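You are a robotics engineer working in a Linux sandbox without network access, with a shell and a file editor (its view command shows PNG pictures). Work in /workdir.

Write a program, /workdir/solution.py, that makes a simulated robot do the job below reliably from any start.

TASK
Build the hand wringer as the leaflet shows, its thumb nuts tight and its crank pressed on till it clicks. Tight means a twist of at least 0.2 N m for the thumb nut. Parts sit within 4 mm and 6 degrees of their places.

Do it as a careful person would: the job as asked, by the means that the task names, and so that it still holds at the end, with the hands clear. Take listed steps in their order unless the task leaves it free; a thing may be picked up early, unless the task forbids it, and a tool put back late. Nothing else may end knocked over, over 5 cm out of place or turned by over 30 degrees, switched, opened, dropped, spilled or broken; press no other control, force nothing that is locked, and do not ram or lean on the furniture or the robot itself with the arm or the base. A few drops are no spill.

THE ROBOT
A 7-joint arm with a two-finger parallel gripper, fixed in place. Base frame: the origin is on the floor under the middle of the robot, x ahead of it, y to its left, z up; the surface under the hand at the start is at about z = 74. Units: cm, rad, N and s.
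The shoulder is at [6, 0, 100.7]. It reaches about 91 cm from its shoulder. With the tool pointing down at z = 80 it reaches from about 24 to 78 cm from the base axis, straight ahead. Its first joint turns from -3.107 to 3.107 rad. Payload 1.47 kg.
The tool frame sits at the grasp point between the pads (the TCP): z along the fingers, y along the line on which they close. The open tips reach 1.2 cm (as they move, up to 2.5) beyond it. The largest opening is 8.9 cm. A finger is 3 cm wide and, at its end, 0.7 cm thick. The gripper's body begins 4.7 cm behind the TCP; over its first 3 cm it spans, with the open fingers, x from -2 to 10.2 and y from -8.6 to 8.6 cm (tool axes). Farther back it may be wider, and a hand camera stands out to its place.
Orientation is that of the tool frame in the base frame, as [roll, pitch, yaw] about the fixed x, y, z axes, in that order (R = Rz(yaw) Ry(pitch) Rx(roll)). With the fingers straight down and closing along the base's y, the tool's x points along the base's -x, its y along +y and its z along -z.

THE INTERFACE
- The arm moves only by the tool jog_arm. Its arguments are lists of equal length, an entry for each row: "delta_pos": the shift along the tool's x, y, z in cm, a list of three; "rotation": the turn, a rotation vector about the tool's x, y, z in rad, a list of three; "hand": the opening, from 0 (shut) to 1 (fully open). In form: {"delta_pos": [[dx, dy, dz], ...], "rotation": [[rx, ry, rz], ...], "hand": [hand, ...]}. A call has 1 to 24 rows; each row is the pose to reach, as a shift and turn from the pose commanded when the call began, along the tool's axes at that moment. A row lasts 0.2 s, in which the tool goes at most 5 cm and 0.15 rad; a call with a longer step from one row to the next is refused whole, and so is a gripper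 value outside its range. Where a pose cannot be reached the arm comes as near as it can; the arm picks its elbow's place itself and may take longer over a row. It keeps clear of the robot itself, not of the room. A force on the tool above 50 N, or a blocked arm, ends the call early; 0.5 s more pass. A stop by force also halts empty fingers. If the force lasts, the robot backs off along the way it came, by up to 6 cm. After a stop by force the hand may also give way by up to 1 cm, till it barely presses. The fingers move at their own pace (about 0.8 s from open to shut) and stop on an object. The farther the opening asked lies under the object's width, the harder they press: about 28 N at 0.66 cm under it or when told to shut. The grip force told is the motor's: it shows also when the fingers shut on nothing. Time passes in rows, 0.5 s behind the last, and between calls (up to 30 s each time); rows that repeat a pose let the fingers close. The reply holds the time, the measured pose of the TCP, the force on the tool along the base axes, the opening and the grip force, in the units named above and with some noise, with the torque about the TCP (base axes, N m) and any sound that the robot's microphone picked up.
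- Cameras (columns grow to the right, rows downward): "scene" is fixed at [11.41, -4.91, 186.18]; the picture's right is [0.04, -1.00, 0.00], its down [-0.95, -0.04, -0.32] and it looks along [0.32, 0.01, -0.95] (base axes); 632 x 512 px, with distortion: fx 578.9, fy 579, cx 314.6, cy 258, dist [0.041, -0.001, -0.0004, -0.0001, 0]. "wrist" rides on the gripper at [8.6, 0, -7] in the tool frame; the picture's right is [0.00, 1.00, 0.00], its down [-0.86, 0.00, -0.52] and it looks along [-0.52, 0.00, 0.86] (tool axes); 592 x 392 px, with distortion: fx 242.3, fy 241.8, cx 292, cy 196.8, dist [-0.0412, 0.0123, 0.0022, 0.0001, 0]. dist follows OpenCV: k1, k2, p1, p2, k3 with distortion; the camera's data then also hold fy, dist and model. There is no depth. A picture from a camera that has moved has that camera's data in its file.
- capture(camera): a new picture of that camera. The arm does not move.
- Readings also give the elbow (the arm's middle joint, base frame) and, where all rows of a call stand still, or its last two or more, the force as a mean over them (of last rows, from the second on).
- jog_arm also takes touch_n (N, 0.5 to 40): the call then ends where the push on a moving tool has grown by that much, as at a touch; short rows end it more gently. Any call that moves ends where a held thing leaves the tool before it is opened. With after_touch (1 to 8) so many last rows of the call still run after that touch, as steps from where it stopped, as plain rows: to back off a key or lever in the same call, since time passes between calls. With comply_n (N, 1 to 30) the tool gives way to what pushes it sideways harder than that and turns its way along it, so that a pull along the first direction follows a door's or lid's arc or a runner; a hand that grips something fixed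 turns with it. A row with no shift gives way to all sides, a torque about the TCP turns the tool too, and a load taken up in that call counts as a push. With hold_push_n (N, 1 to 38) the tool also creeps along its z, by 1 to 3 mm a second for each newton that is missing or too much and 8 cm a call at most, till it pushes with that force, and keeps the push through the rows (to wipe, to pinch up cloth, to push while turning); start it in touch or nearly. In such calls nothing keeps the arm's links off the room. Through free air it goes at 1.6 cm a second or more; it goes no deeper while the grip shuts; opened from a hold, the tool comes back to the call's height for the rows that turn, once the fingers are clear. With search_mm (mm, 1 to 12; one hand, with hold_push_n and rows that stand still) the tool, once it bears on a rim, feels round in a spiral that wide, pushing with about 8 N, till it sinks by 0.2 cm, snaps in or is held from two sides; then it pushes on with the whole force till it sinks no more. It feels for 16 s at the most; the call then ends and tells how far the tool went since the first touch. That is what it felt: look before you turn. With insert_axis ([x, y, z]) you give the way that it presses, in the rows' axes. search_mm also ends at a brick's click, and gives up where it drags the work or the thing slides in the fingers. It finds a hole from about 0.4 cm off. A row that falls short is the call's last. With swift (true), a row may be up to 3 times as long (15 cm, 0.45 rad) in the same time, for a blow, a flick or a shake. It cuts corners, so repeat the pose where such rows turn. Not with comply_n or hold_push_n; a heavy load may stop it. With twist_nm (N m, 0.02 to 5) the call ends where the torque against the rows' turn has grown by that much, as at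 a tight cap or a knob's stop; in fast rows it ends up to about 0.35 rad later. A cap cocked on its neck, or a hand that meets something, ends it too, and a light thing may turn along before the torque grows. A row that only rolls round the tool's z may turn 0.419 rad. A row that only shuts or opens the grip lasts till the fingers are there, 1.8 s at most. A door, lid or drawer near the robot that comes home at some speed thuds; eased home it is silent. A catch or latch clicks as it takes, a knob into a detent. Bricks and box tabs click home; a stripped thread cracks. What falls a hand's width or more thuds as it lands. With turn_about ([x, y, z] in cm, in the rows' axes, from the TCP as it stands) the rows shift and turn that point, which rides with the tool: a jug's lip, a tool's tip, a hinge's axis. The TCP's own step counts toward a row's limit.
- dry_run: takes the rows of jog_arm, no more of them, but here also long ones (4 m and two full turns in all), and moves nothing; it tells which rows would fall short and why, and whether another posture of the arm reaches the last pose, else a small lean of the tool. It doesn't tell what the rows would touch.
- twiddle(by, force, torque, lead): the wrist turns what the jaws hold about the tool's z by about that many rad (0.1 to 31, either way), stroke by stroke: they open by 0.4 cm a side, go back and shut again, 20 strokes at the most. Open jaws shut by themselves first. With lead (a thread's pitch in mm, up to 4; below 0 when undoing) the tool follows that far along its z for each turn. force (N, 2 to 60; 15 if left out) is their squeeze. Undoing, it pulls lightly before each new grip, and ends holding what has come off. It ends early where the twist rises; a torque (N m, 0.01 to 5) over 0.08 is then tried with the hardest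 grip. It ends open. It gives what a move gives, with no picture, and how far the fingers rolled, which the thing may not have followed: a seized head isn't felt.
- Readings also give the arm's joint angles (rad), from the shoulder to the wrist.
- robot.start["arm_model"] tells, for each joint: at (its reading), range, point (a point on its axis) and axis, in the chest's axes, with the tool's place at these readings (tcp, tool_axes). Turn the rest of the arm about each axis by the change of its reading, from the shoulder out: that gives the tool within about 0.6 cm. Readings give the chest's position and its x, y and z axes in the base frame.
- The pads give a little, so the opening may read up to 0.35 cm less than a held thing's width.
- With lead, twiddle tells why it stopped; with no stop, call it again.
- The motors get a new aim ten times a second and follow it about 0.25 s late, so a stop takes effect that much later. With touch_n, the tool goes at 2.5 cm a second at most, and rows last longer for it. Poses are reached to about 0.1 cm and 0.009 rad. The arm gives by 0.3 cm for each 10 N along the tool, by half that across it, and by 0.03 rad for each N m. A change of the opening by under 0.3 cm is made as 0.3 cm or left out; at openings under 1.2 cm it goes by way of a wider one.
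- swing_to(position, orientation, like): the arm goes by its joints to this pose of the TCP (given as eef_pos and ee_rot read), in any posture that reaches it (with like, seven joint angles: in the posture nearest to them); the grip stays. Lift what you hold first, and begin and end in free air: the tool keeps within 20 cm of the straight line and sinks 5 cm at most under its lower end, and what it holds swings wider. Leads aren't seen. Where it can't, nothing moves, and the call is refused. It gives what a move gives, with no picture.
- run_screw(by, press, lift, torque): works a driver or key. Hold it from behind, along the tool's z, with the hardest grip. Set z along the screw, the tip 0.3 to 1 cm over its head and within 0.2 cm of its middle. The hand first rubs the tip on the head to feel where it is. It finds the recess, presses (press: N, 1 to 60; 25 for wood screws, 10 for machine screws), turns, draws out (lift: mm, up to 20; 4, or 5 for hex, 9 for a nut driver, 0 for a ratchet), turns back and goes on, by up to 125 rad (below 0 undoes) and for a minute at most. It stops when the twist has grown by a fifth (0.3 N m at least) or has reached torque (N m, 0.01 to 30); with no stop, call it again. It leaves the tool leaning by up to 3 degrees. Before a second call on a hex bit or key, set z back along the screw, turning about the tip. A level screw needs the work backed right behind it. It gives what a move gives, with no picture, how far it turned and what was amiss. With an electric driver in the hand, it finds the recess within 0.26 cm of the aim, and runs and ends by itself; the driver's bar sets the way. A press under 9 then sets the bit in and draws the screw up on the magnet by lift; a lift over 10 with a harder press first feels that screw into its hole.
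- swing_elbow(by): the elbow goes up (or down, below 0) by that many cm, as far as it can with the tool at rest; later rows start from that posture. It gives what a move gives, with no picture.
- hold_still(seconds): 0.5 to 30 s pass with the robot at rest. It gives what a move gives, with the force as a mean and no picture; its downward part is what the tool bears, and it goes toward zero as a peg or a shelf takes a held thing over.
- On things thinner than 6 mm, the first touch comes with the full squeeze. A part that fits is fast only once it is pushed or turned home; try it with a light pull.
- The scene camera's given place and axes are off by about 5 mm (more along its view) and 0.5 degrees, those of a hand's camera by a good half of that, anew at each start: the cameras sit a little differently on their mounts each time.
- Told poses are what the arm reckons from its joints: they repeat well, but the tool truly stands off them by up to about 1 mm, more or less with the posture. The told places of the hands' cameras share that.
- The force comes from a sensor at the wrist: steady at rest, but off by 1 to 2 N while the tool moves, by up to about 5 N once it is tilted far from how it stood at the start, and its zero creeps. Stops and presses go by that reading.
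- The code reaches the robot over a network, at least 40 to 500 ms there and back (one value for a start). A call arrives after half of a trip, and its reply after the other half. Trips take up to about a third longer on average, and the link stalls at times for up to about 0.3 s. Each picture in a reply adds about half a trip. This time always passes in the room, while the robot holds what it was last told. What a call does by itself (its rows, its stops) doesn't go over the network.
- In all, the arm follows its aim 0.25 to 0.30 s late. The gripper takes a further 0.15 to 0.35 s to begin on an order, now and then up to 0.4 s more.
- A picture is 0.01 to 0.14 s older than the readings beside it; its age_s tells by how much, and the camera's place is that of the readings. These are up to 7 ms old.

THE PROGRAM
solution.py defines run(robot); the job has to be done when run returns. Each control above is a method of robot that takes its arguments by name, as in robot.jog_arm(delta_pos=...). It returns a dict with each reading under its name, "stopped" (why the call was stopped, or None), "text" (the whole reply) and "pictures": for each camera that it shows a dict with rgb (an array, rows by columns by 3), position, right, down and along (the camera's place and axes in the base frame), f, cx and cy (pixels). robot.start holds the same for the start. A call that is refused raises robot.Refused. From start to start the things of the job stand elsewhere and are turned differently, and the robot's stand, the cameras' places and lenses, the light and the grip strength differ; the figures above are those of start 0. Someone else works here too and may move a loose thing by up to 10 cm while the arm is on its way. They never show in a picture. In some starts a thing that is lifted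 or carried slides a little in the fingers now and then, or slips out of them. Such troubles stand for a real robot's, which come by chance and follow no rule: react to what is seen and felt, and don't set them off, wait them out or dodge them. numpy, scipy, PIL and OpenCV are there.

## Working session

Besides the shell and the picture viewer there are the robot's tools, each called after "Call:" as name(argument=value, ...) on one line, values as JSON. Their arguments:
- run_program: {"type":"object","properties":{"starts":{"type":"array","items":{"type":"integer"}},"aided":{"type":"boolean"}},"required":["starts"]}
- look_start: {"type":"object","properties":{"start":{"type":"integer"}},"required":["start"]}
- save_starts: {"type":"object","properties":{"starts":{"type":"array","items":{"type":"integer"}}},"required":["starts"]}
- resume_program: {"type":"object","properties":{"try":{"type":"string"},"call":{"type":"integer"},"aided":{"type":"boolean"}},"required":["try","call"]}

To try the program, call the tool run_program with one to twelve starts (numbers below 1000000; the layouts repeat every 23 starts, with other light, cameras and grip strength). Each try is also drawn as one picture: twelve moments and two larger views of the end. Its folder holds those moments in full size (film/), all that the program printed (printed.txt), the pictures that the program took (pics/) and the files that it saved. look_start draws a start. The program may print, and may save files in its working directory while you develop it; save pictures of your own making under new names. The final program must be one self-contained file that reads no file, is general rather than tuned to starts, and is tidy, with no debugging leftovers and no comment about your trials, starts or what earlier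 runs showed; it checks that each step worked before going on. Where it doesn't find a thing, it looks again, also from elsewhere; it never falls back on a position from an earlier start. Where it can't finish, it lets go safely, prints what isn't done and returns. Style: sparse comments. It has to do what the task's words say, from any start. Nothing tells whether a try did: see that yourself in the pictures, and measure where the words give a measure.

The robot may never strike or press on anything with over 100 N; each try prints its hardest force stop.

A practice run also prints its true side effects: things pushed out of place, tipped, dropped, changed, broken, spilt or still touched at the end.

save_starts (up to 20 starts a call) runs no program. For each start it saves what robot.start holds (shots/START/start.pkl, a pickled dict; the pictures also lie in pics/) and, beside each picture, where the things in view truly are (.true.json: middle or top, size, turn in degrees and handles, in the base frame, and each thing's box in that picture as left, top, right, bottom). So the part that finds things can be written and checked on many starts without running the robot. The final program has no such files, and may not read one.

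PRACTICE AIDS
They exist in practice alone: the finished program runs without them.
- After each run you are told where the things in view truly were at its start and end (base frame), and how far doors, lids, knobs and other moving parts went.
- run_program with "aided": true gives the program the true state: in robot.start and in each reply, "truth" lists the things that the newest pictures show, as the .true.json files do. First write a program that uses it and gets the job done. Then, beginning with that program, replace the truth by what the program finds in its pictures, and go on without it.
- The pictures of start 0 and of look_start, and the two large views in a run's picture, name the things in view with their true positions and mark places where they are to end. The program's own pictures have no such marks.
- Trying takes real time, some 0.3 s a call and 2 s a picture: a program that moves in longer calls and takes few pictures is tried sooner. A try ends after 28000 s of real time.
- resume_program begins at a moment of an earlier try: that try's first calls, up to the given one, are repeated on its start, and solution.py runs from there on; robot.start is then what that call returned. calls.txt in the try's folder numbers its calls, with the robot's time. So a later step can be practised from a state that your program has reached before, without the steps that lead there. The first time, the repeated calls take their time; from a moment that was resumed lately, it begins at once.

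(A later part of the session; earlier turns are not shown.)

```bash
cd /workdir && cat src/e2_colour.py src/g_find.py src/h_world.py
```

```text
COLOURS = ("green", "red", "brown", "brass", "tan", "wood", "black", "pale")


def table_tone(views):
    """The logarithm of the grey table's colour, against which all colours are judged."""
    samples = []
    for view in views:
        uv = view.grid(5)
        out = np.linalg.norm(view.on_level(uv, TABLE)[:, :2], axis=1)
        samples.append(view.at(view.rgb, uv[(out > 38) & (out < 65)]))
    light = np.log(np.vstack(samples) + 4)
    light = light[light[:, 1] > np.percentile(light[:, 1], 60) - 0.6]
    hue, mode = -np.diff(light, axis=1), np.array([-0.03, 0.0])
    for spread in (0.15, 0.1, 0.05, 0.03, 0.03):
        weight = np.exp(-((hue - mode) ** 2).sum(1) / (2 * spread ** 2))
        mode = weight @ hue / weight.sum()
    return np.median(light[weight > 0.5], axis=0)


def colour_maps(rgb, tone):
    """How well each pixel suits each of COLOURS, from 0 to 1."""
    def ramp(x, lo, hi):
        return np.clip((x - lo) / (hi - lo), 0, 1)

    light = np.log(cv2.GaussianBlur(rgb, (0, 0), 0.6) + 4) - tone.astype(np.float32)
    a, b, v = light[..., 0] - light[..., 1], light[..., 1] - light[..., 2], light.mean(2)
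    glare = ramp(v, 0.25, 0.4) * ramp(a, 0.12, 0.06)
    brass = ramp(b - a, 0.27, 0.4) * ramp(a, 0.0, 0.12)
    green = ramp(0.5 * b - a, 0.02, 0.1) * ramp(b, 0.0, 0.05) * (1 - brass) * (1 - glare)
    red = np.maximum(ramp(a - 2 * b, 0.05, 0.2), ramp(a, 0.55, 0.7)) * ramp(a, 0.12, 0.25)
    brown = ramp(a - 0.6 * b, 0.09, 0.15) * (1 - 0.8 * red) * ramp(v, -0.1, -0.3) * ramp(a, 0.15, 0.25)
    tan = ramp(b - a, 0.1, 0.15) * ramp(b - a, 0.38, 0.28) * ramp(a, 0.04, 0.1)
    wood = ramp(a + b, 0.2, 0.3) * ramp(np.abs(b - a - 0.05), 0.16, 0.1) * ramp(v, -1.4, -0.9)
    black = ramp(v, -0.55, -1.0) * ramp(np.abs(a) + np.abs(b), 0.6, 0.4) * (1 - 0.7 * green) * (1 - brown)
    pale = ramp(np.abs(a) + np.abs(b), 0.32, 0.22) * ramp(v, -1.1, -0.7) * (1 - green)
    return np.dstack([green, red, brown, np.maximum(brass, 0.7 * glare), tan, wood, black, pale])


def tint(maps, kind):
    return np.minimum(sum(maps[..., COLOURS.index(c)].astype(np.float32) for c in kind.colours), 1)


@functools.lru_cache(maxsize=None)
def postures(kind):
    """Each way of lying, with the span of yaws to try and its edges and face as seen from above."""
    found = []
    for rest in kind.rests + [ry(0.47)] * (kind is NUT):
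        upright = kind.axis is not None and abs(rest[2, kind.axis]) > 0.9
        alike = upright or any(np.allclose(rest @ twin, rz(math.pi) @ rest) for twin in kind.twins)
        for R in [rest] if alike else [rest, rz(math.pi) @ rest]:
            model = Thing(kind, kind.resting(R, (0, 0), 0))
            points, tangents = kind.edges(apply(inv(model.T), 1000 * UP))
            X, tangents = apply(model.T, points), tangents @ R.T
            top = np.isinf(model.entry(X + 0.5 * UP, np.tile(UP, (len(X), 1)), 0.03)) | (kind is LEAFLET)
            top = np.flatnonzero(top & (np.abs(tangents[:, 2]) < 0.9))
            top = top[np.linspace(0, len(top) - 1, min(len(top), 48)).astype(int)]
            lo, hi = X[top].min(0), X[top].max(0)
            face = lo + (hi - lo) * np.random.default_rng(0).random((200, 3))
            face[:, 2] = 50
            face[:, 2] -= model.entry(face, np.tile(-UP, (200, 1)), -0.1)
            found.append((R, 0.0 if upright else math.pi, X[top], np.arctan2(tangents[top, 1], tangents[top, 0]),
                          face[np.isfinite(face[:, 2])][:20]))
    return found


class Scan:
    """Pictures laid onto level planes over a patch of the table, to search by edges and colour."""

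    def __init__(self, views, lo, hi, cell):
        self.views, self.lo, self.cell, self.layers = views, np.asarray(lo, float), cell, {}
        self.xy = np.dstack(np.meshgrid(np.arange(lo[0], hi[0], cell), np.arange(lo[1], hi[1], cell)))
        self.soft = [cv2.GaussianBlur(np.sqrt(v.rgb), (0, 0), 0.45 * cell * v.K[0, 0] / (v.eye[2] - TABLE))
                     for v in views]

    def layer(self, index):
        """Edge directions (as doubled angles) and colours at one height."""
        if index not in self.layers:
            X = np.dstack([self.xy, np.full(self.xy.shape[:2], TABLE + index * 0.3)])
            edges, colours, total = 0, 0, 1e-6
            for view, soft in zip(self.views, self.soft):
                Q = apply(inv(view.T), X).astype(np.float32)
                uv = view.pixels(Q).astype(np.float32)
                weight = view.inside(uv) * (np.maximum(Q[..., 2], 0) / (Q * Q).sum(2) * 20) ** 2
                image = cv2.remap(soft, uv, None, cv2.INTER_LINEAR)
                gx, gy = (cv2.Scharr(image, cv2.CV_32F, *d, scale=1 / 16) for d in ((1, 0), (0, 1)))
                doubled = (gx * gx - gy * gy).sum(2) + 2j * (gx * gy).sum(2)
                edges = edges + weight * doubled / (np.abs(doubled) + 2.0)
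                colours = colours + weight[..., None] * view.at(view.colours, uv)
                total = total + weight
            self.layers[index] = (ndimage.gaussian_filter((edges / total).astype(np.complex64), 0.7).ravel(),
                                  (colours / total[..., None]).astype(np.float16).reshape(-1, len(COLOURS)))
        return self.layers[index]

    def gather(self, cells, X, yaw, value):
        shifts = np.rint(X @ rz(yaw).T[:, :2] / self.cell).astype(int) @ [1, self.xy.shape[1]]
        heights = np.rint((X[:, 2] - TABLE) / 0.3).astype(int)
        return sum(value(h, heights == h, cells[:, None] + shifts[heights == h]) for h in np.unique(heights)) / len(X)

    def guesses(self, kind, level, allowed, most):
        """The likeliest poses of a kind lying at `level` in the allowed cells, with their merits."""
        found = []
        if kind is SPRING:
            dark = (tint(self.layer(0)[1], kind) > 0.4) | ~self.layer(0)[1].any(1)
            allowed = allowed & ~ndimage.grey_opening(dark.reshape(allowed.shape), int(3.5 / self.cell))
        paint = functools.lru_cache(maxsize=None)(lambda h: tint(self.layer(h)[1], kind))
        for R, span, X, angles, face in postures(kind):
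            X, face = X + level * UP, face + level * UP
            broad = ndimage.uniform_filter(paint(round((np.median(face[:, 2]) - TABLE) / 0.3)).reshape(allowed.shape),
                                           max(3, int(0.5 * kind.radius / self.cell)))
            cells = np.flatnonzero(allowed & (broad > 0.2))
            best, best_yaw = np.zeros(len(cells)), np.zeros(len(cells))
            for yaw in np.arange(0, span + 1e-6, min(0.2, 2 * self.cell / np.linalg.norm(X[:, :2], axis=1).max())):
                colour = self.gather(cells, face, yaw, lambda h, _, at: paint(h).take(at, mode="clip").sum(1))
                some = np.flatnonzero(colour > 0.3)
                spin = -np.exp(-2j * (angles + yaw)).astype(np.complex64)
                edge = self.gather(cells[some], X, yaw,
                                   lambda h, i, at: (self.layer(h)[0].take(at, mode="clip") @ spin[i]).real)
                merit = edge * np.sqrt(colour[some])
                better = merit > best[some]
                best[some[better]], best_yaw[some[better]] = merit[better], yaw
            spots = self.xy.reshape(-1, 2)[cells]
            for _ in range(most):
                if len(cells) and best.max() > 0.06:
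                    i = best.argmax()
                    found.append((best[i], kind.resting(rz(best_yaw[i]) @ R, spots[i], level)))
                    best[np.linalg.norm(spots - spots[i], axis=1) < 0.5 * kind.radius] = 0
        return found


def tip(opening):
    """How far the fingertips reach beyond the TCP."""
    return math.sqrt(5.47 ** 2 - (opening / 2 - 0.9) ** 2) - 2.96


@functools.lru_cache(maxsize=None)
def hand_balls(opening):
    """The gripper as balls [x, y, z, radius] in the tool's axes."""
    w, t, balls = opening / 2, tip(opening), []

    def grid(xs, ys, zs, radius):
        balls.extend((x, side * y, z, radius) for x in xs for y in ys for z in zs for side in (-1, 1))

    def link(a, b, radius):
        for f in (0.25, 0.5, 0.75, 1.0):
            grid((-0.6, 0.6), [a[0] + f * (b[0] - a[0])], [a[1] + f * (b[1] - a[1])], radius)

    grid(np.linspace(-1.5, 1.5, 7), (w, w + 0.7), [t], 0.0)
    grid(np.linspace(-1.15, 1.15, 5), [w + 0.35], t - np.linspace(0.35, 3.55, 6), 0.35)
    grid((-0.35, 0.35), [w + 0.85], t - np.linspace(1.35, 3.9, 4), 0.45)
    knuckle, bulge = (w + 1.0, t - 4.5), (min(w + 4.2, 7.8), t - 7.2)
    grid((-0.65, 0.65), [knuckle[0]], [knuckle[1]], 0.65)
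    link(knuckle, (2.0, -7.4), 0.7)
    link(knuckle, bulge, 0.8)
    link(bulge, (3.5, -9.0), 0.8)
    grid((-1.2, -0.05, 1.1, 2.2), np.linspace(0.5, 4.3, 5), [-5.5], 0.8)
    grid((-0.9, 0.5, 1.9), np.linspace(0.7, 4.0, 3), [-7.0], 1.1)
    grid((-1.7, 1.7), (1.0, 3.1), (-10.0, -12.5, -15.0), 2.1)
    grid([-4.1], [0.9], (-9.4, -10.6), 1.3)
    grid([9.3], [0.6], [-7.9], 1.9)
    link((0.5, -12.0), (0.5, -22.0), 4.2)
    balls.extend((x, 0.0, z, 1.5) for x, z in ((5.0, -11.5), (7.3, -10.0)))
    return np.array(balls)


class World:
    """What stands on the table, as last seen."""

    def __init__(self):
        self.things, self.dropped = [], False

    def of(self, kind):
        return [t for t in self.things if t.kind is kind]

    def loose(self):
        return [t for t in self.things if t.kind in PARTS and t.seat is None]

    def levels(self, kind, xy):
        """The heights at which a kind may lie, each with the cells where it may."""
        boards = [t for t in self.things if t.kind in BOARDS]
        if kind not in PARTS:
            return [(TABLE, True)]
        slack = min(2.0, 0.4 * kind.radius)
        on_bed = [(TABLE + BED_TOP, bed.beyond(xy) < 0) for bed in self.of(BED) if self.dropped]
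        if len(boards) < len(BOARDS):
            return [(TABLE, True), (TABLE + BOARD, True)] + on_bed
        out = np.min([b.beyond(xy) for b in boards], axis=0)
        return [(TABLE, out > -slack), (TABLE + BOARD, out < slack)] + on_bed

    @staticmethod
    def propped(thing, others):
        """Whether a tilted thing stands on something and leans on something."""
        X = apply(thing.T, thing.kind.skin)
        low = X[:, 2].min()
        X = X[X[:, 2] > low + 0.35]
        return low > TABLE - 0.25 and any(o.distance(X).min() < 0.2 for o in others)

    def settle(self, thing, views, others, close):
        """Fits a guess to the pictures: level first, then free to tilt if that suits clearly better."""
        kind, (x, y, _, _, _, spin) = thing.kind, np.eye(6)
        upright = kind.axis is not None and abs(thing.T[2, kind.axis]) > 0.9
        for half, n in [(1.6, 13), (0.5, 9)] if kind.radius > 8 else [(0.45, 9)]:
            spans = [(x, half, n), (y, half, n)] + [(spin, min(0.25, half / kind.radius), n)] * (not upright)
            leap(thing, views, others, lattice(*spans), 5 + 8 * half + 6 * close, 0.5 + half)
        refine(thing, views, others, firmness(1.0, 0.002, 0.05, 0.2), (2, 1.5, 1.5))
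        if not judge(thing, views, others):
            return False
        if close and kind in PARTS and thing.score > 0.15 and not (kind is SPRING and upright):
            free = Thing(kind, thing.T)
            refine(free, views, others, firmness(1.0, 0.3, 0.5, 0.2), (7, 6, 5, 4, 3, 3, 2, 2, 1.5))
            if self.propped(free, others) and judge(free, views, others) and free.score > thing.score + 0.05:
                thing.T, thing.score, thing.evidence = free.T, free.score, free.evidence
        return True

    def guess(self, views, kinds, centre, radius, close, firm):
        reach = radius + max(k.radius for k in kinds)
        eyes = np.array([v.eye for v in views])
        span = 150 if kinds == [LEAFLET] else eyes[:, 2].max() - TABLE + 5
        lo = np.maximum(centre - reach, eyes.min(0) - span)[:2]
        hi = np.minimum(centre + reach, eyes.max(0) + span)[:2]
        scans = functools.lru_cache(maxsize=None)(lambda cell: Scan(views, lo, hi, cell))
        for kind in kinds:
            scan = scans(0.5 if kind.radius > 8 else 0.2 if close else 0.25)
            area = np.linalg.norm(scan.xy - centre[:2], axis=2) < radius
            area &= np.linalg.norm(scan.xy, axis=2) > (55 if kind is LEAFLET else 20)
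            guesses = [g for level, cells in self.levels(kind, scan.xy)
                       for g in scan.guesses(kind, level, area & cells, kind.count + 2)]
            guesses = (Thing(kind, T) for _, T in sorted(guesses, key=lambda g: -g[0]))
            guesses = (g for g in guesses if not any(g.clashes(t) for t in firm if t.kind not in BOARDS))
            yield from itertools.islice(guesses, 4 + (3 if close else 5) * kind.count)

    def detect(self, views, kinds, centre, radius, close=False):
        """Looks afresh for things of these kinds within `radius` of `centre`."""
        def fit(thing):
            return self.settle(thing, views, firm + [o for o in old if not o.clashes(thing)], close)

        old = [t for t in self.things if t.kind in kinds and t.seat is None
               and np.linalg.norm((t.middle - centre)[:2]) < radius]
        firm = [t for t in self.things if t not in old]
        again = [Thing(t.kind, t.T) for t in old]
        in_view = [fit(t) for t in again]
        found = list(itertools.compress(again, in_view))
        found += filter(fit, list(self.guess(views, kinds, centre, radius, close, firm)))
        found += filter(fit, [Thing(t.kind, t.T @ t.kind.lookalike) for t in found
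                              if t.score > 0.25 and t.kind.lookalike is not None])
        self.things = firm + [t for t, seen in zip(old, in_view) if not seen]
        for thing in sorted(found, key=lambda t: -t.evidence * (1.1 if t.T[2, 2] > 0.9 else 1)):
            spare = len(self.of(thing.kind)) - thing.kind.count
            if close:
                needed = 0.45 if spare >= 0 and not any(thing.clashes(t) for t in old) else 0.3
            else:
                needed = 0.25 if spare < (2 if thing.kind.count > 2 else 0) else 1.0
            if thing.score > needed and not any(thing.clashes(t) for t in self.things
                                                if (t.kind in BOARDS) == (thing.kind in BOARDS)):
                self.things.append(thing)

    def clearance(self, balls, skip=(), enough=5.0):
        X, radii = balls[:, :3], balls[:, 3]
        best = min(enough, (X[:, 2] - radii).min() - TABLE)
        lo, hi = (X - radii[:, None]).min(0), (X + radii[:, None]).max(0)
        for thing in self.things:
            if thing not in skip and np.maximum(lo - thing.middle, thing.middle - hi).max() < thing.kind.radius + enough:
                local = apply(inv(thing.T), X)
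                gap = np.maximum(np.abs(local - thing.kind.middle) - np.ptp(thing.kind.hull, axis=0) / 2, 0)
                near = np.linalg.norm(gap, axis=1) - radii < max(best, 0.01)
                if near.any():
                    best = min(best, (thing.kind.distance(local[near]) - radii[near]).min())
        return best

    def headroom(self, balls):
        """The gap over anything that may have been pushed into the way unseen."""
        floor = TABLE + 4
        for bed in self.of(BED):
            floor = np.where(bed.beyond(balls[:, :2]) - balls[:, 3] < 7, TABLE + ROD_TOP - 1, floor)
        return (balls[:, 2] - balls[:, 3] - floor).min()

    def move_bed(self, T):
        bed = self.of(BED)[0]
        bed.T = T
        for thing in self.things:
            if thing.seat is not None:
                thing.T = T @ thing.seat


def placed(T, balls):
    return np.c_[apply(T, balls[:, :3]), balls[:, 3]]


def specks(points):
    return np.c_[points, np.zeros(len(points))]
```

```bash
cd /workdir && cat src/i_arm.py src/j_sight.py
```

```text
class Lost(Trouble):
    """The held part left the fingers."""

    def __init__(self, thing):
        super().__init__(f"the {thing.kind.name} slipped out of the fingers")
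        self.thing = thing


class NoWay(Trouble):
    """The arm cannot get to a pose."""


class Arm:
    """Moves the hand, keeping it and its load clear of what is known."""

    def __init__(self, robot, world):
        self.robot, self.world, self.kin = robot, world, Kinematics(robot.start)
        self.load, self.grasp = None, None
        self.read(robot.start)
        self.aim = self.T
        self.opening = 0.0 if self.reply["gripper_force"] > 10 else min(OPEN, self.width)

    def read(self, reply):
        self.reply = reply
        self.T = pose(reply["eef_pos"], Rotation.from_euler("xyz", reply["ee_rot"]).as_matrix())
        self.q, self.width = np.array(reply["joint angles"]), reply["grip_width"]
        self.force = np.array(reply.get("mean force", reply["ft_force"]))
        self.stopped, self.heard = reply["stopped"] or "", str(reply.get("heard", ""))
        if self.load:
            self.load.T = self.T @ inv(self.grasp)

    def after(self, reply, goal):
        self.read(reply)
        self.aim = self.T if self.stopped else goal
        if self.load and ("left the tool" in self.stopped or (self.opening == 0 and self.width < 0.5)):
            lost, self.load = self.load, None
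            raise Lost(lost)
        return not self.stopped

    def rows(self, poses, **options):
        """Runs through the poses; False if something stopped the tool."""
        for i in range(0, len(poses), 24):
            steps = [inv(self.aim) @ T for T in poses[i:i + 24]]
            reply = self.robot.jog_arm(delta_pos=[D[:3, 3].tolist() for D in steps],
                                       rotation=[rotvec(D[:3, :3]).tolist() for D in steps],
                                       hand=[self.opening / OPEN] * len(steps), **options)
            if not self.after(reply, poses[i:i + 24][-1]):
                return False
        return True

    def line(self, T, step=3.0, rest=0, **options):
        start, (far, angle) = self.aim, apart(self.aim, T)
        n = int(max(far / step, angle / 0.12)) + 1
        done = self.rows([between(start, T, (i + 1) / n) for i in range(n)] + [T] * rest, **options)
        if "as far along" in self.stopped:
            self.aim = between(start, T, (self.T - start)[:3, 3] @ (T - start)[:3, 3] / (far * far + 1e-9))
        return done

    def grip(self, opening):
        if min(OPEN, opening) != self.opening:
            self.opening = min(OPEN, opening)
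            self.rows([self.aim] * 3)

    def release(self, opening):
        self.load = None
        self.grip(opening)

    def twiddle(self, by, **options):
        self.load = None
        self.read(self.robot.twiddle(by=by, **options))
        self.aim, self.opening = self.T, self.width

    def bulk(self, T, q=None):
        """The hand at T, with its load and forearm, as balls."""
        balls = [placed(T, hand_balls(round(self.width, 1)))]
        if self.load:
            balls.append(specks(apply(T @ inv(self.grasp), self.load.kind.skin)))
        if q is not None:
            balls.append(self.kin.links(q))
        return np.vstack(balls)

    def room(self, T, q=None):
        return self.world.clearance(self.bulk(T, q), skip=[self.load])

    def can_stand(self, T):
        q = self.kin.solve(T, self.q)
        return q is not None and self.room(T, q) >= 2.0

    def clear_line(self, A, B, margin):
        far, angle = apart(A, B)
        n = int(max(far / 2, angle / 0.15)) + 1
        ends = min(self.room(A), self.room(B))
        return all(self.room(between(A, B, i / n)) >= min(margin, ends - 0.15) for i in range(1, n))

    def gate(self, T, height):
        """A pose at `height` or more over T, drawn in towards the shoulder as far as needed, and its joints."""
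        inward = -unit((T[:3, 3] - self.kin.shoulder) * [1, 1, 0])
        for pull in (0, 3, 6, 10, 15):
            G = moved(T, UP * max(0.0, height - T[2, 3]) + inward * pull)
            q = self.kin.solve(G, self.q)
            if q is not None and self.clear_line(T, G, 1.0):
                return G, q
        return None, None

    def sweep(self, a, b):
        """Waypoints for going by the joints from a to b; None if that passes close to anything."""
        n = int(np.abs(b - a).max() / 0.05) + 2
        path = [a + (b - a) * f for f in np.linspace(0, 1, n)]
        poses = [self.kin.forward(q)[0] for q in path]
        if any(self.world.headroom(self.bulk(T, q)) < 0 or self.room(T, q) < 3.0 for T, q in zip(poses, path)):
            return None
        for pieces in range(1, 6):
            marks = np.linspace(0, n - 1, pieces + 1).round().astype(int)
            if all(self.bow(poses[i:j + 1]) < 9 for i, j in zip(marks, marks[1:])):
                break
        return [(poses[i], path[i]) for i in marks[1:]]

    @staticmethod
    def bow(poses):
        X = np.array([T[:3, 3] for T in poses])
        sag = min(X[0, 2], X[-1, 2]) - X[:, 2].min()
        return max(np.linalg.norm(X - np.linspace(X[0], X[-1], len(X)), axis=1).max(), 3 * sag)

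    def swing(self, T, q, halvings=2):
        try:
            reply = self.robot.swing_to(position=T[:3, 3].tolist(), like=q.tolist(),
                                        orientation=Rotation.from_matrix(T[:3, :3]).as_euler("xyz").tolist())
        except self.robot.Refused as why:
            if not halvings:
                raise NoWay(f"a swing was refused: {why}")
            half = (self.q + q) / 2
            self.swing(self.kin.forward(half)[0], half, halvings - 1)
            self.swing(T, q, halvings - 1)
            return
        if not self.after(reply, T):
            raise Trouble(f"a swing was stopped: {self.stopped}")

    def travel(self, T):
        """Goes to T through free air."""
        q = self.kin.solve(T, self.q)
        if q is None:
            raise NoWay("a pose is out of reach")
        if np.abs(q - self.q).max() > 0.9 or apart(self.aim, T)[0] > 18 or not self.clear_line(self.aim, T, 2.0):
            self.cross(T)
        for _ in range(2):
            if apart(self.aim, self.T)[0] > 0.25:
                self.aim = self.T
            if max(apart(self.aim, T)) > 0.005 and not self.line(T):
                raise Trouble(f"the way was blocked: {self.stopped}")
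        if apart(self.T, T)[0] > 0.5:
            raise NoWay("the arm fell short")

    def cross(self, T):
        for height in np.arange(min(self.aim[2, 3], T[2, 3]), TABLE + 45, 3.0):
            (A, _), (B, b) = self.gate(self.aim, height), self.gate(T, height)
            if A is None or B is None:
                continue
            stops = self.sweep(self.kin.descend(A, self.q, self.q, 0.0, True), b)
            if stops:
                if apart(self.aim, A)[0] > 0.01 and not self.line(A):
                    raise Trouble(f"the way up was blocked: {self.stopped}")
                for stop in stops[:-1] + [(B, b)]:
                    self.swing(*stop)
                return
        raise NoWay("there is no free way")


def eye_pose(target, yaw, tilt, distance):
    """The tool pose that shows `target` from `distance`, the camera facing `yaw` and tilted up by `tilt`."""
    R = downward(yaw, tilt - CAMERA_TILT)
    ray = flat(yaw) * math.sin(tilt - 0.1) - UP * math.cos(tilt - 0.1)
    return pose(np.asarray(target) - distance * ray - R @ CAMERA, R)


def fits(T, seat):
    return all(np.less(apart(T, seat), (0.33, 0.1)))


class Sight:
    """Takes pictures with the hand's camera and keeps the world up to date."""

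    def __init__(self, robot, arm, world):
        self.robot, self.arm, self.world = robot, arm, world
        self.mount, self.tone, self.searches = np.eye(4), None, 0
        self.recent, self.likeness = [], None
        self.shift = np.array(robot.start["pictures"]["wrist"]["position"]) - apply(arm.T, CAMERA)
        scene = robot.start["pictures"]["scene"]
        eye, along = np.array(scene["position"]), np.array(scene["along"])
        self.centre = eye + along * (TABLE - eye[2]) / along[2]

    def snap(self):
        view = View(self.robot.capture(camera="wrist")["pictures"]["wrist"], self.mount, self.shift)
        view.hide_hand(self.arm.width)
        if self.tone is not None:
            view.colours = colour_maps(view.rgb, self.tone)
        if self.arm.load:
            self.arm.load.T = view.tool @ inv(self.arm.grasp)
        return view

    def outward(self, point):
        return heading(point - self.arm.kin.shoulder)

    def visit(self, poses, most=99):
        """Pictures from those of the poses that the arm can get to."""
        views = []
        for T in poses:
            if len(views) < most and self.arm.can_stand(T):
                try:
                    self.arm.travel(T)
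                except NoWay:
                    continue
                views.append(self.snap())
        return views

    def sweep(self, radius, height, degrees):
        angles = self.outward(self.centre) + np.radians(degrees)
        if wrap(self.outward(self.arm.T[:3, 3]) - angles.mean()) > 0:
            angles = angles[::-1]
        foot = np.r_[self.arm.kin.shoulder[:2], TABLE]
        return self.visit(eye_pose(foot + flat(a) * radius, a + math.pi, 0.0, height) for a in angles)

    def survey(self):
        """Calibrates the hand's camera and finds everything on the table."""
        world = self.world
        self.arm.grip(OPEN)
        views = self.sweep(53, 40, (-48, -24, 0, 24, 48))
        if len(views) < 3:
            raise Trouble("the table cannot be looked over")
        hand_view = copy.copy(views[0])
        hand_view.rgb = np.sort([v.rgb for v in views], axis=0)[-2]
        hand_view.free = np.ones_like(hand_view.free)
        place_camera(hand_view)
        calibrate(hand_view, [], [], [], (3, 2, 1.5))
        self.tone = table_tone(views)
        for view in views:
            view.hide_hand(OPEN)
            view.colours = colour_maps(view.rgb, self.tone)
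        self.find_leaflet(views)
        world.detect(views, [BED] + BOARDS, self.centre, 70)
        while not world.of(BED):
            self.search([BED])
        bed = world.of(BED)[0]
        facing = self.outward(bed.middle) + math.pi
        near = self.visit(eye_pose(bed.T[:3, 3] + 6 * UP, facing + a, 0.35, 31) for a in (-1.9, 0, 1.9))
        calibrate(hand_view, [bed], views + near, world.things, (4, 3, 2, 2, 1.5, 1.5))
        for kinds in (PARTS[:4], PARTS[4:]):
            world.detect(views, kinds, self.centre, 70)

    def find_leaflet(self, views):
        pictures = [reply["pictures"]["scene"] for reply in (self.robot.start, self.robot.capture(camera="scene"))]
        scenes = [View(picture, np.eye(4), 0) for picture in pictures]
        for view in scenes:
            view.colours = colour_maps(view.rgb, table_tone(scenes))
        for group in (scenes, views):
            if not self.world.of(LEAFLET):
                self.world.detect(group, [LEAFLET], self.centre, 60)

    def search(self, kinds):
        """Looks over the whole table again, from other places each time."""
        self.searches += 1
        if self.searches > 8:
            raise Trouble(f"the {kinds[0].name} is nowhere to be seen")
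        radius, height = ((45, 33), (62, 33), (53, 40), (38, 35))[(self.searches - 1) % 4]
        views = self.sweep(radius, height, np.arange(-60, 61, 20) + (7, -7, 0)[self.searches % 3])
        if views:
            self.world.detect(views, kinds, self.centre, 85)

    def viewpoints(self, thing, distance):
        """Tool poses round a thing, those first from which most of it shows."""
        X = apply(thing.T, thing.kind.marrow[:40])
        others = [t for t in self.world.things if t is not thing and t is not self.arm.load]
        options = []
        for rank, (turned, tilt) in enumerate(((0.7, 0.45), (-0.7, 0.45), (1.3, 0.35), (-1.3, 0.35), (0.0, 0.35),
                                               (0.0, 0.0), (0.9, -0.15), (-0.9, -0.15), (0.0, -0.3), (0.0, -0.55))):
            T = eye_pose(thing.middle, self.outward(thing.middle) + math.pi + turned, tilt, distance)
            hidden = np.any([t.entry(X, apply(T, CAMERA) - X) < 1 for t in others], axis=0).mean()
            options.append((0.05 * rank + hidden, T))
        return [T for _, T in sorted(options, key=lambda option: option[0])]

    def close_views(self, thing):
        distance = 21 + 0.6 * max(0.0, thing.kind.radius - 5)
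        self.recent = self.visit(self.viewpoints(thing, distance) + self.viewpoints(thing, distance + 9), 2)
        return self.recent

    def look(self, thing):
        """Looks closely at a loose thing and its neighbours; gives it as it lies now, or None."""
        world, kind = self.world, thing.kind
        views = self.close_views(thing)
        near = {t.kind for t in world.loose() if t.distance(thing.middle[None])[0] < 10 + kind.radius}
        for group, radius in ((PARTS[:4], 13), (PARTS[4:], 8 + 0.5 * kind.radius)):
            kinds = [k for k in group if k in near or k is kind or len(world.of(k)) < k.count]
            if kinds and views:
                world.detect(views, kinds, thing.middle, radius, close=True)
        if thing in world.things:
            world.things.remove(thing)
        return self.nearest(kind, thing.middle, 4.0)

    def nearest(self, kind, point, within):
        found = [(np.linalg.norm((t.middle - point)[:2]), t) for t in self.world.loose() if t.kind is kind]
        return min((f for f in found if f[0] < within), key=lambda f: f[0], default=(0, None))[1]

    def look_around(self, kind, point):
        """Looks for a part that has gone from near `point`."""
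        foot = np.r_[point[:2], TABLE]
        options = ((0.8, 0.3), (-0.8, 0.3), (0.0, 0.0), (0.0, -0.35), (0.8, -0.2), (-0.8, -0.2))
        views = self.visit((eye_pose(foot, self.outward(foot) + math.pi + a, tilt, 34) for a, tilt in options), 3)
        if views:
            self.world.detect(views, [kind], foot, 22)

    def refit(self, thing, views, firm):
        """A copy of the thing, fitted to the pictures and scored; None if too little of it is in view."""
        others = [t for t in self.world.things if t is not thing]
        guess = Thing(thing.kind, thing.T)
        refine(guess, views, others, firm, (4, 3, 2, 1.5, 1.5))
        return guess if judge(guess, views, others) else None

    def confirm(self, thing):
        """Fits a part to one more picture; False if it is not where it was seen."""
        view, firm = self.snap(), firmness(0.1, 0.01, spin=0.03)
        now = self.refit(thing, [view], firm)
        if now and now.score < 0.2:
            return False
        thing.T = (self.refit(thing, self.recent + [view], firm) or thing).T
        return True

    def check_seat(self, thing):
        """A part that was just let go, as the pictures show it; None if it is not to be seen there."""
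        for look in (lambda: [self.snap()], lambda: self.close_views(thing)):
            views = look()
            self.track_bed(views)
            seen = self.refit(thing, views, firmness(0.15, 0.05, 0.25))
            seen = seen if seen and seen.score > 0.2 else None
            if seen and fits(seen.T, thing.T):
                break
        return seen

    def memorise(self):
        """Fits the gripped part to a picture and learns the edges that it shows."""
        view, load = self.snap(), self.arm.load
        refine(load, [view], [], slackness(view.tool, 0.06, 0.06, 0.02), (3, 2, 1.5))
        self.arm.grasp, self.likeness = inv(load.T) @ view.tool, likeness(view, load)

    def check_load(self, view):
        """Measures how the held part has slid in the fingers; False if that cannot be made out."""
        load, (x, y, z), none = self.arm.load, view.tool[:3, :3].T, np.zeros(3)
        steady, slid = Thing(self.likeness, load.T), Thing(self.likeness, load.T)
        for half in (1.0, 0.25):
            leap(slid, [view], [], lattice((np.r_[x, none], half, 17), (np.r_[z, none], half, 17),
                                           (np.r_[none, y], half * min(0.4, 1.5 / load.kind.radius), 13)),
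                 34 * half, 0.5 + half)
        for guess in (steady, slid):
            refine(guess, [view], [], slackness(view.tool, 0.1, 0.2, 0.03), (3, 2, 1.5, 1.5))
            guess.score = hits_in(match(view, guess, [], 1.5)) / (len(self.likeness.points) + 1)
        best = slid if slid.score > steady.score + 0.1 else steady
        load.T, load.score, self.arm.grasp = best.T, best.score, inv(best.T) @ view.tool
        return best.score > 0.25

    def track_bed(self, views):
        """Fits the bed to new pictures; False if they do not show it where it was."""
        seen = self.refit(self.world.of(BED)[0], views, firmness(0.04, 1e-4, 0.04, 0.002))
        if not seen or seen.score < 0.25:
            return False
        self.world.move_bed(seen.T)
        return True

    def find_bed(self):
        """Finds the bed again, with what is built on it, looking past the held part."""
        world, here = self.world, self.arm.aim
        if self.track_bed(self.visit((moved(here, here[:3, 1] * side + 5 * UP) for side in (12, -12)), 1)):
            return
        bed = world.of(BED)[0]
        foot = bed.T[:3, 3]
        poses = ((eye_pose(foot, self.outward(foot) + math.pi + a, 0.2, 40), side) for a, side in
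                 ((-1.0, 16), (-1.0, -16), (1.0, 16), (1.0, -16), (0.0, 16), (0.0, -16)))
        views = self.visit((T @ pose((0, side, 0)) for T, side in poses), 4)
        built = [t for t in world.things if t.seat is not None]
        rest = [t for t in world.things if t is not bed and t not in built and t is not self.arm.load]
        best = Thing(BED, bed.T)
        for guess in [best] + list(world.guess(views, [BED], foot, 16, False, [])):
            if guess.T[:3, 0] @ bed.T[:3, 0] < 0:
                guess.T = guess.T @ pose(R=rz(math.pi))
            for _ in range(2):
                world.settle(guess, views, rest + [Thing(t.kind, guess.T @ t.seat) for t in built], False)
            best = max(best, guess, key=lambda t: t.evidence)
        if best.score < 0.25:
            raise Trouble("the bed is not to be seen")
        world.move_bed(best.T)
```

```bash
cd /workdir && cat src/k_plan.py
```

```text
Take = collections.namedtuple("Take", "cost grasp width opening")
Put = collections.namedtuple("Put", "cost goal drop opening")
THREADED = (PEDESTAL, WOOD, PRESSURE, SPRING, BRIDGE)
PAD = np.array([(x, 0.0, -z) for x in np.arange(-1.3, 1.31, 0.2) for z in np.arange(0.15, 2.8, 0.2)])


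def closings(thing, grip):
    """The directions, in the part's axes, along which the fingers may close, each with the way down."""
    kind, up = thing.kind, thing.T[2, :3]
    if grip.across is not None:
        lines = [s * np.eye(3)[grip.across] for s in (1, -1)]
        downs = np.vstack([np.eye(3), -np.eye(3)])
        return [(y, downs[(downs @ up + 9 * np.abs(downs @ y)).argmin()]) for y in lines if abs(y @ up) < 0.45]
    axis = np.eye(3)[kind.axis]
    if abs(axis @ up) > 0.7:
        down = -axis * np.sign(axis @ up)
        return [(flat(a), down) for a in np.radians(np.arange(0, 360, 15))]
    y = unit(np.cross(axis, up))
    return [(s * y, unit(np.cross(axis, y))) for s in (1, -1)]


def hold_cost(kind, grasp, width):
    """How poor a grip is: by the pads' area on the part and their distance from its middle."""
    X = apply(grasp, PAD + [0, 0, tip(width)])
    gaps = np.array([kind.distance(X + s * width / 2 * grasp[:3, 1]) for s in (-1, 1)])
    touch = gaps < (0.04 + gaps.min(1, keepdims=True))
    if gaps.min() < -0.2 or gaps.min(1).max() > 0.15 or touch.sum(1).min() < 5:
        return np.inf
    lever = np.linalg.norm(np.mean([X[t].mean(0) for t in touch], axis=0) - kind.middle)
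    return 12 / touch.sum(1).min() + (0.12 * lever if kind.radius < 8 else 0.0)


def lean_cost(down):
    return (np.arccos(np.clip(down, -1, 1)) / 0.8) ** 2


def grasps(thing):
    """All ways to grip the thing as it lies: (cost, tool pose in its axes, width), cheapest first."""
    kind, up, found = thing.kind, thing.T[2, :3], []
    floor = (kind.hull @ up).min() + 0.25
    for grip in kind.grips:
        for (y, down), lean in itertools.product(closings(thing, grip), (0, 12, -12, 30, -30, 45, -45, 60, -60)):
            z = turn(y * math.radians(lean)) @ down
            x = np.cross(y, z)
            for spot, (i, side), depth in itertools.product(grip.spots, enumerate(grip.sideways), grip.deeper):
                point = np.array(spot) + side * x + depth * z
                point = point + unit(up - y * (up @ y)) * max(0.0, floor - point @ up + 1.5 * abs(x @ up))
                grasp = pose(point - z * tip(grip.width), np.c_[x, y, z])
                cost = hold_cost(kind, grasp, grip.width) + lean_cost(-z @ up) + 0.15 * (i > 0) + 2 * abs(y @ up)
                if cost < np.inf and -z @ up > 0.4:
                    found.append((cost + (grip.width > 8), grasp, grip.width))
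    return sorted(found, key=lambda f: f[0])


def centred(grasp, slack=0.25):
    """Whether the tool's axis is the part's, as it must be to screw a nut on."""
    return grasp[2, 2] < -0.997 and np.linalg.norm(apply(inv(grasp), UP)[:2]) < slack


def variants(kind, T):
    """All poses in which the part looks as it does at T."""
    turns = [np.eye(3)] if kind.axis is None else [turn(np.eye(3)[kind.axis] * a) for a in np.radians(range(0, 360, 15))]
    pivot = kind.middle if kind.axis != 0 else np.zeros(3)
    return [T @ pose(pivot - R @ pivot, R) for R in (twin @ spin for twin in kind.twins for spin in turns)]


def rise_for(kind, seat):
    """How far over its seat a part is clear of the rods."""
    return 4.0 if kind is CRANK else ROD_TOP + 1.0 - seat[2, 3] - kind.hull[:, 2].min()


def flips(kind, R):
    """How many quarter turns a part with axes R lacks to stand as it does in the wringer."""
    if kind.axis == 0 or kind is CRANK:
        return 0
    return round(math.acos(np.clip(max(R[2] @ twin[2] for twin in kind.twins), -1, 1)) / (math.pi / 2))


class Planner:
    """Chooses how to take a part and how to put it down."""

    def __init__(self, arm, world):
        self.arm, self.world = arm, world

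    def way_in(self, T, width, heights, thing, open_skip):
        """The cost of going straight down to T and closing or opening there, and the opening for it."""
        shut = self.world.clearance(placed(T, hand_balls(round(width, 1))), [thing], 0.6)
        best, opening = -1.0, None
        for extra in (1.4, 0.7) if shut > 0.1 else ():
            trial = round(min(OPEN, width + extra), 1)
            balls = np.vstack([placed(moved(T, UP * h), hand_balls(trial)) for h in heights])
            gap = min(shut, self.world.clearance(balls, open_skip, 0.6))
            if gap > best:
                best, opening = gap, trial
            if gap >= min(shut, 0.35):
                break
        return (2.5 * (0.6 - best) if best > 0.1 else np.inf), opening

    def reach_cost(self, T, rise, thing):
        """How awkward T and the pose `rise` over it are for the arm."""
        q = self.arm.kin.solve(T)
        if q is None or self.world.clearance(self.arm.kin.links(q), [thing]) < 1.5:
            return np.inf
        if self.arm.kin.descend(moved(T, UP * rise), q, q, 0.2) is None:
            return np.inf
        return np.abs(q) @ [0, 0, 0.3, 0, 0.2, 0, 0.15] + 0.4 * max(0.0, abs(q[6]) - 1.9) + max(0.0, 0.95 - q[3])

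    def put(self, thing, grasp, width, goals, bound=np.inf):
        """The best of the goals [(cost, pose, heights from which it may be let go, height of the way in)]."""
        P = np.array([goal[1] for goal in goals]).reshape(-1, 4, 4) @ grasp
        costs = np.array([goal[0] for goal in goals]) + 0.6 * lean_cost(-P[:, 2, 2])
        costs[P[:, 2, 2] > -0.25] = np.inf
        balls = hand_balls(round(width, 1))
        lowest = (P[:, 2, :3] @ balls[:, :3].T - balls[:, 3]).min(1) + P[:, 2, 3]
        best = None
        for i in np.argsort(costs):
            _, goal, drops, rise = goals[i]
            for drop in drops:
                cost = costs[i] + 0.7 * drop
                if cost >= bound or lowest[i] + drop < TABLE + 0.1:
                    continue
                tight, opening = self.way_in(moved(P[i], UP * drop), width, np.arange(0, rise - drop + 1, 1.7),
                                             thing, [thing])
                if cost + tight < bound:
                    cost += tight + self.reach_cost(P[i], rise, thing)
                    if cost < bound:
                        best, bound = Put(cost, goal, drop, opening), cost - 0.1
                    break
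        return best

    def plan(self, thing, goals, usable=lambda grasp: True, bound=12.0):
        """The best way to take the thing to one of the goals, as (Take, Put); None if there is none."""
        best = None
        for cost, grasp, width in grasps(thing):
            if cost >= bound:
                break
            if not usable(grasp):
                continue
            T = thing.T @ grasp
            tight, opening = self.way_in(T, width, (0, 1.5, 3, 5), thing, [])
            if cost + tight < bound:
                cost += tight + self.reach_cost(T, 5.0, thing)
                put = self.put(thing, grasp, width, goals, bound - cost) if cost < bound else None
                if put:
                    best, bound = (Take(cost, grasp, width, opening), put), cost + put.cost - 0.1
        return best

    def seat_goals(self, kind, seat):
        """The ways for a part to sit at its seat, which is given in the bed's axes."""
        T = self.world.of(BED)[0].T @ seat
        rise = rise_for(kind, seat)
        drops = [d for d in (0, 0.4, 0.8, 1.5, 2.5, 4.5) if d == 0 or (kind in THREADED and d < rise - 2.5)]
        poses = [T @ pose(R=rx(a)) for a in (1.57, -1.57, 1.25, -1.25)] if kind is CRANK else variants(kind, T)
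        return [(0.0, V, drops, rise) for V in poses]

    def clutter(self, thing):
        """Points on everything else that stands on the boards or near them."""
        return np.vstack([apply(t.T, t.kind.studs if t.kind in BOARDS else t.kind.skin)
                          for t in self.world.things if t is not thing])

    def free_spots(self, thing, clutter):
        """The roomiest places on the boards for setting a part down."""
        X = np.array([apply(board.T, (x, y, BOARD)) for board in self.world.things if board.kind in BOARDS
                      for x in np.arange(-12, 13, 3.0) for y in np.arange(-9, 10, 3.0)]).reshape(-1, 3)
        room = np.linalg.norm(X[:, None, :2] - clutter[:, :2], axis=2).min(1).clip(0, thing.kind.radius + 8)
        merit = room - 0.25 * np.abs(np.linalg.norm((X - self.arm.kin.shoulder)[:, :2], axis=1) - 50)
        spots = []
        for i in np.argsort(-merit):
            if room[i] > min(thing.kind.radius + 1, 5) and all(np.linalg.norm(X[i] - s) > 7 for s in spots):
                spots.append(X[i])
        return spots[:3]

    def rest_goals(self, thing):
        """Ways to set a part down in the open, the nearer to upright the better."""
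        kind, clutter, goals = thing.kind, self.clutter(thing), []
        for (rank, spot), rest, yaw in itertools.product(enumerate(self.free_spots(thing, clutter)), kind.rests,
                                                         np.radians(range(0, 360, 45))):
            T = kind.resting(rz(yaw + heading(spot - self.arm.kin.shoulder)) @ rest, spot, spot[2])
            if Thing(kind, T).distance(clutter).min() > 1.0:
                cost = 4.0 * flips(kind, rest) + 0.3 * rank
                upright = kind.axis is not None and abs(rest[2, kind.axis]) > 0.9
                goals += [(cost, V, (0, 0.4), 4.0) for V in variants(kind, T)[::24 if upright else 1]]
        return goals
```

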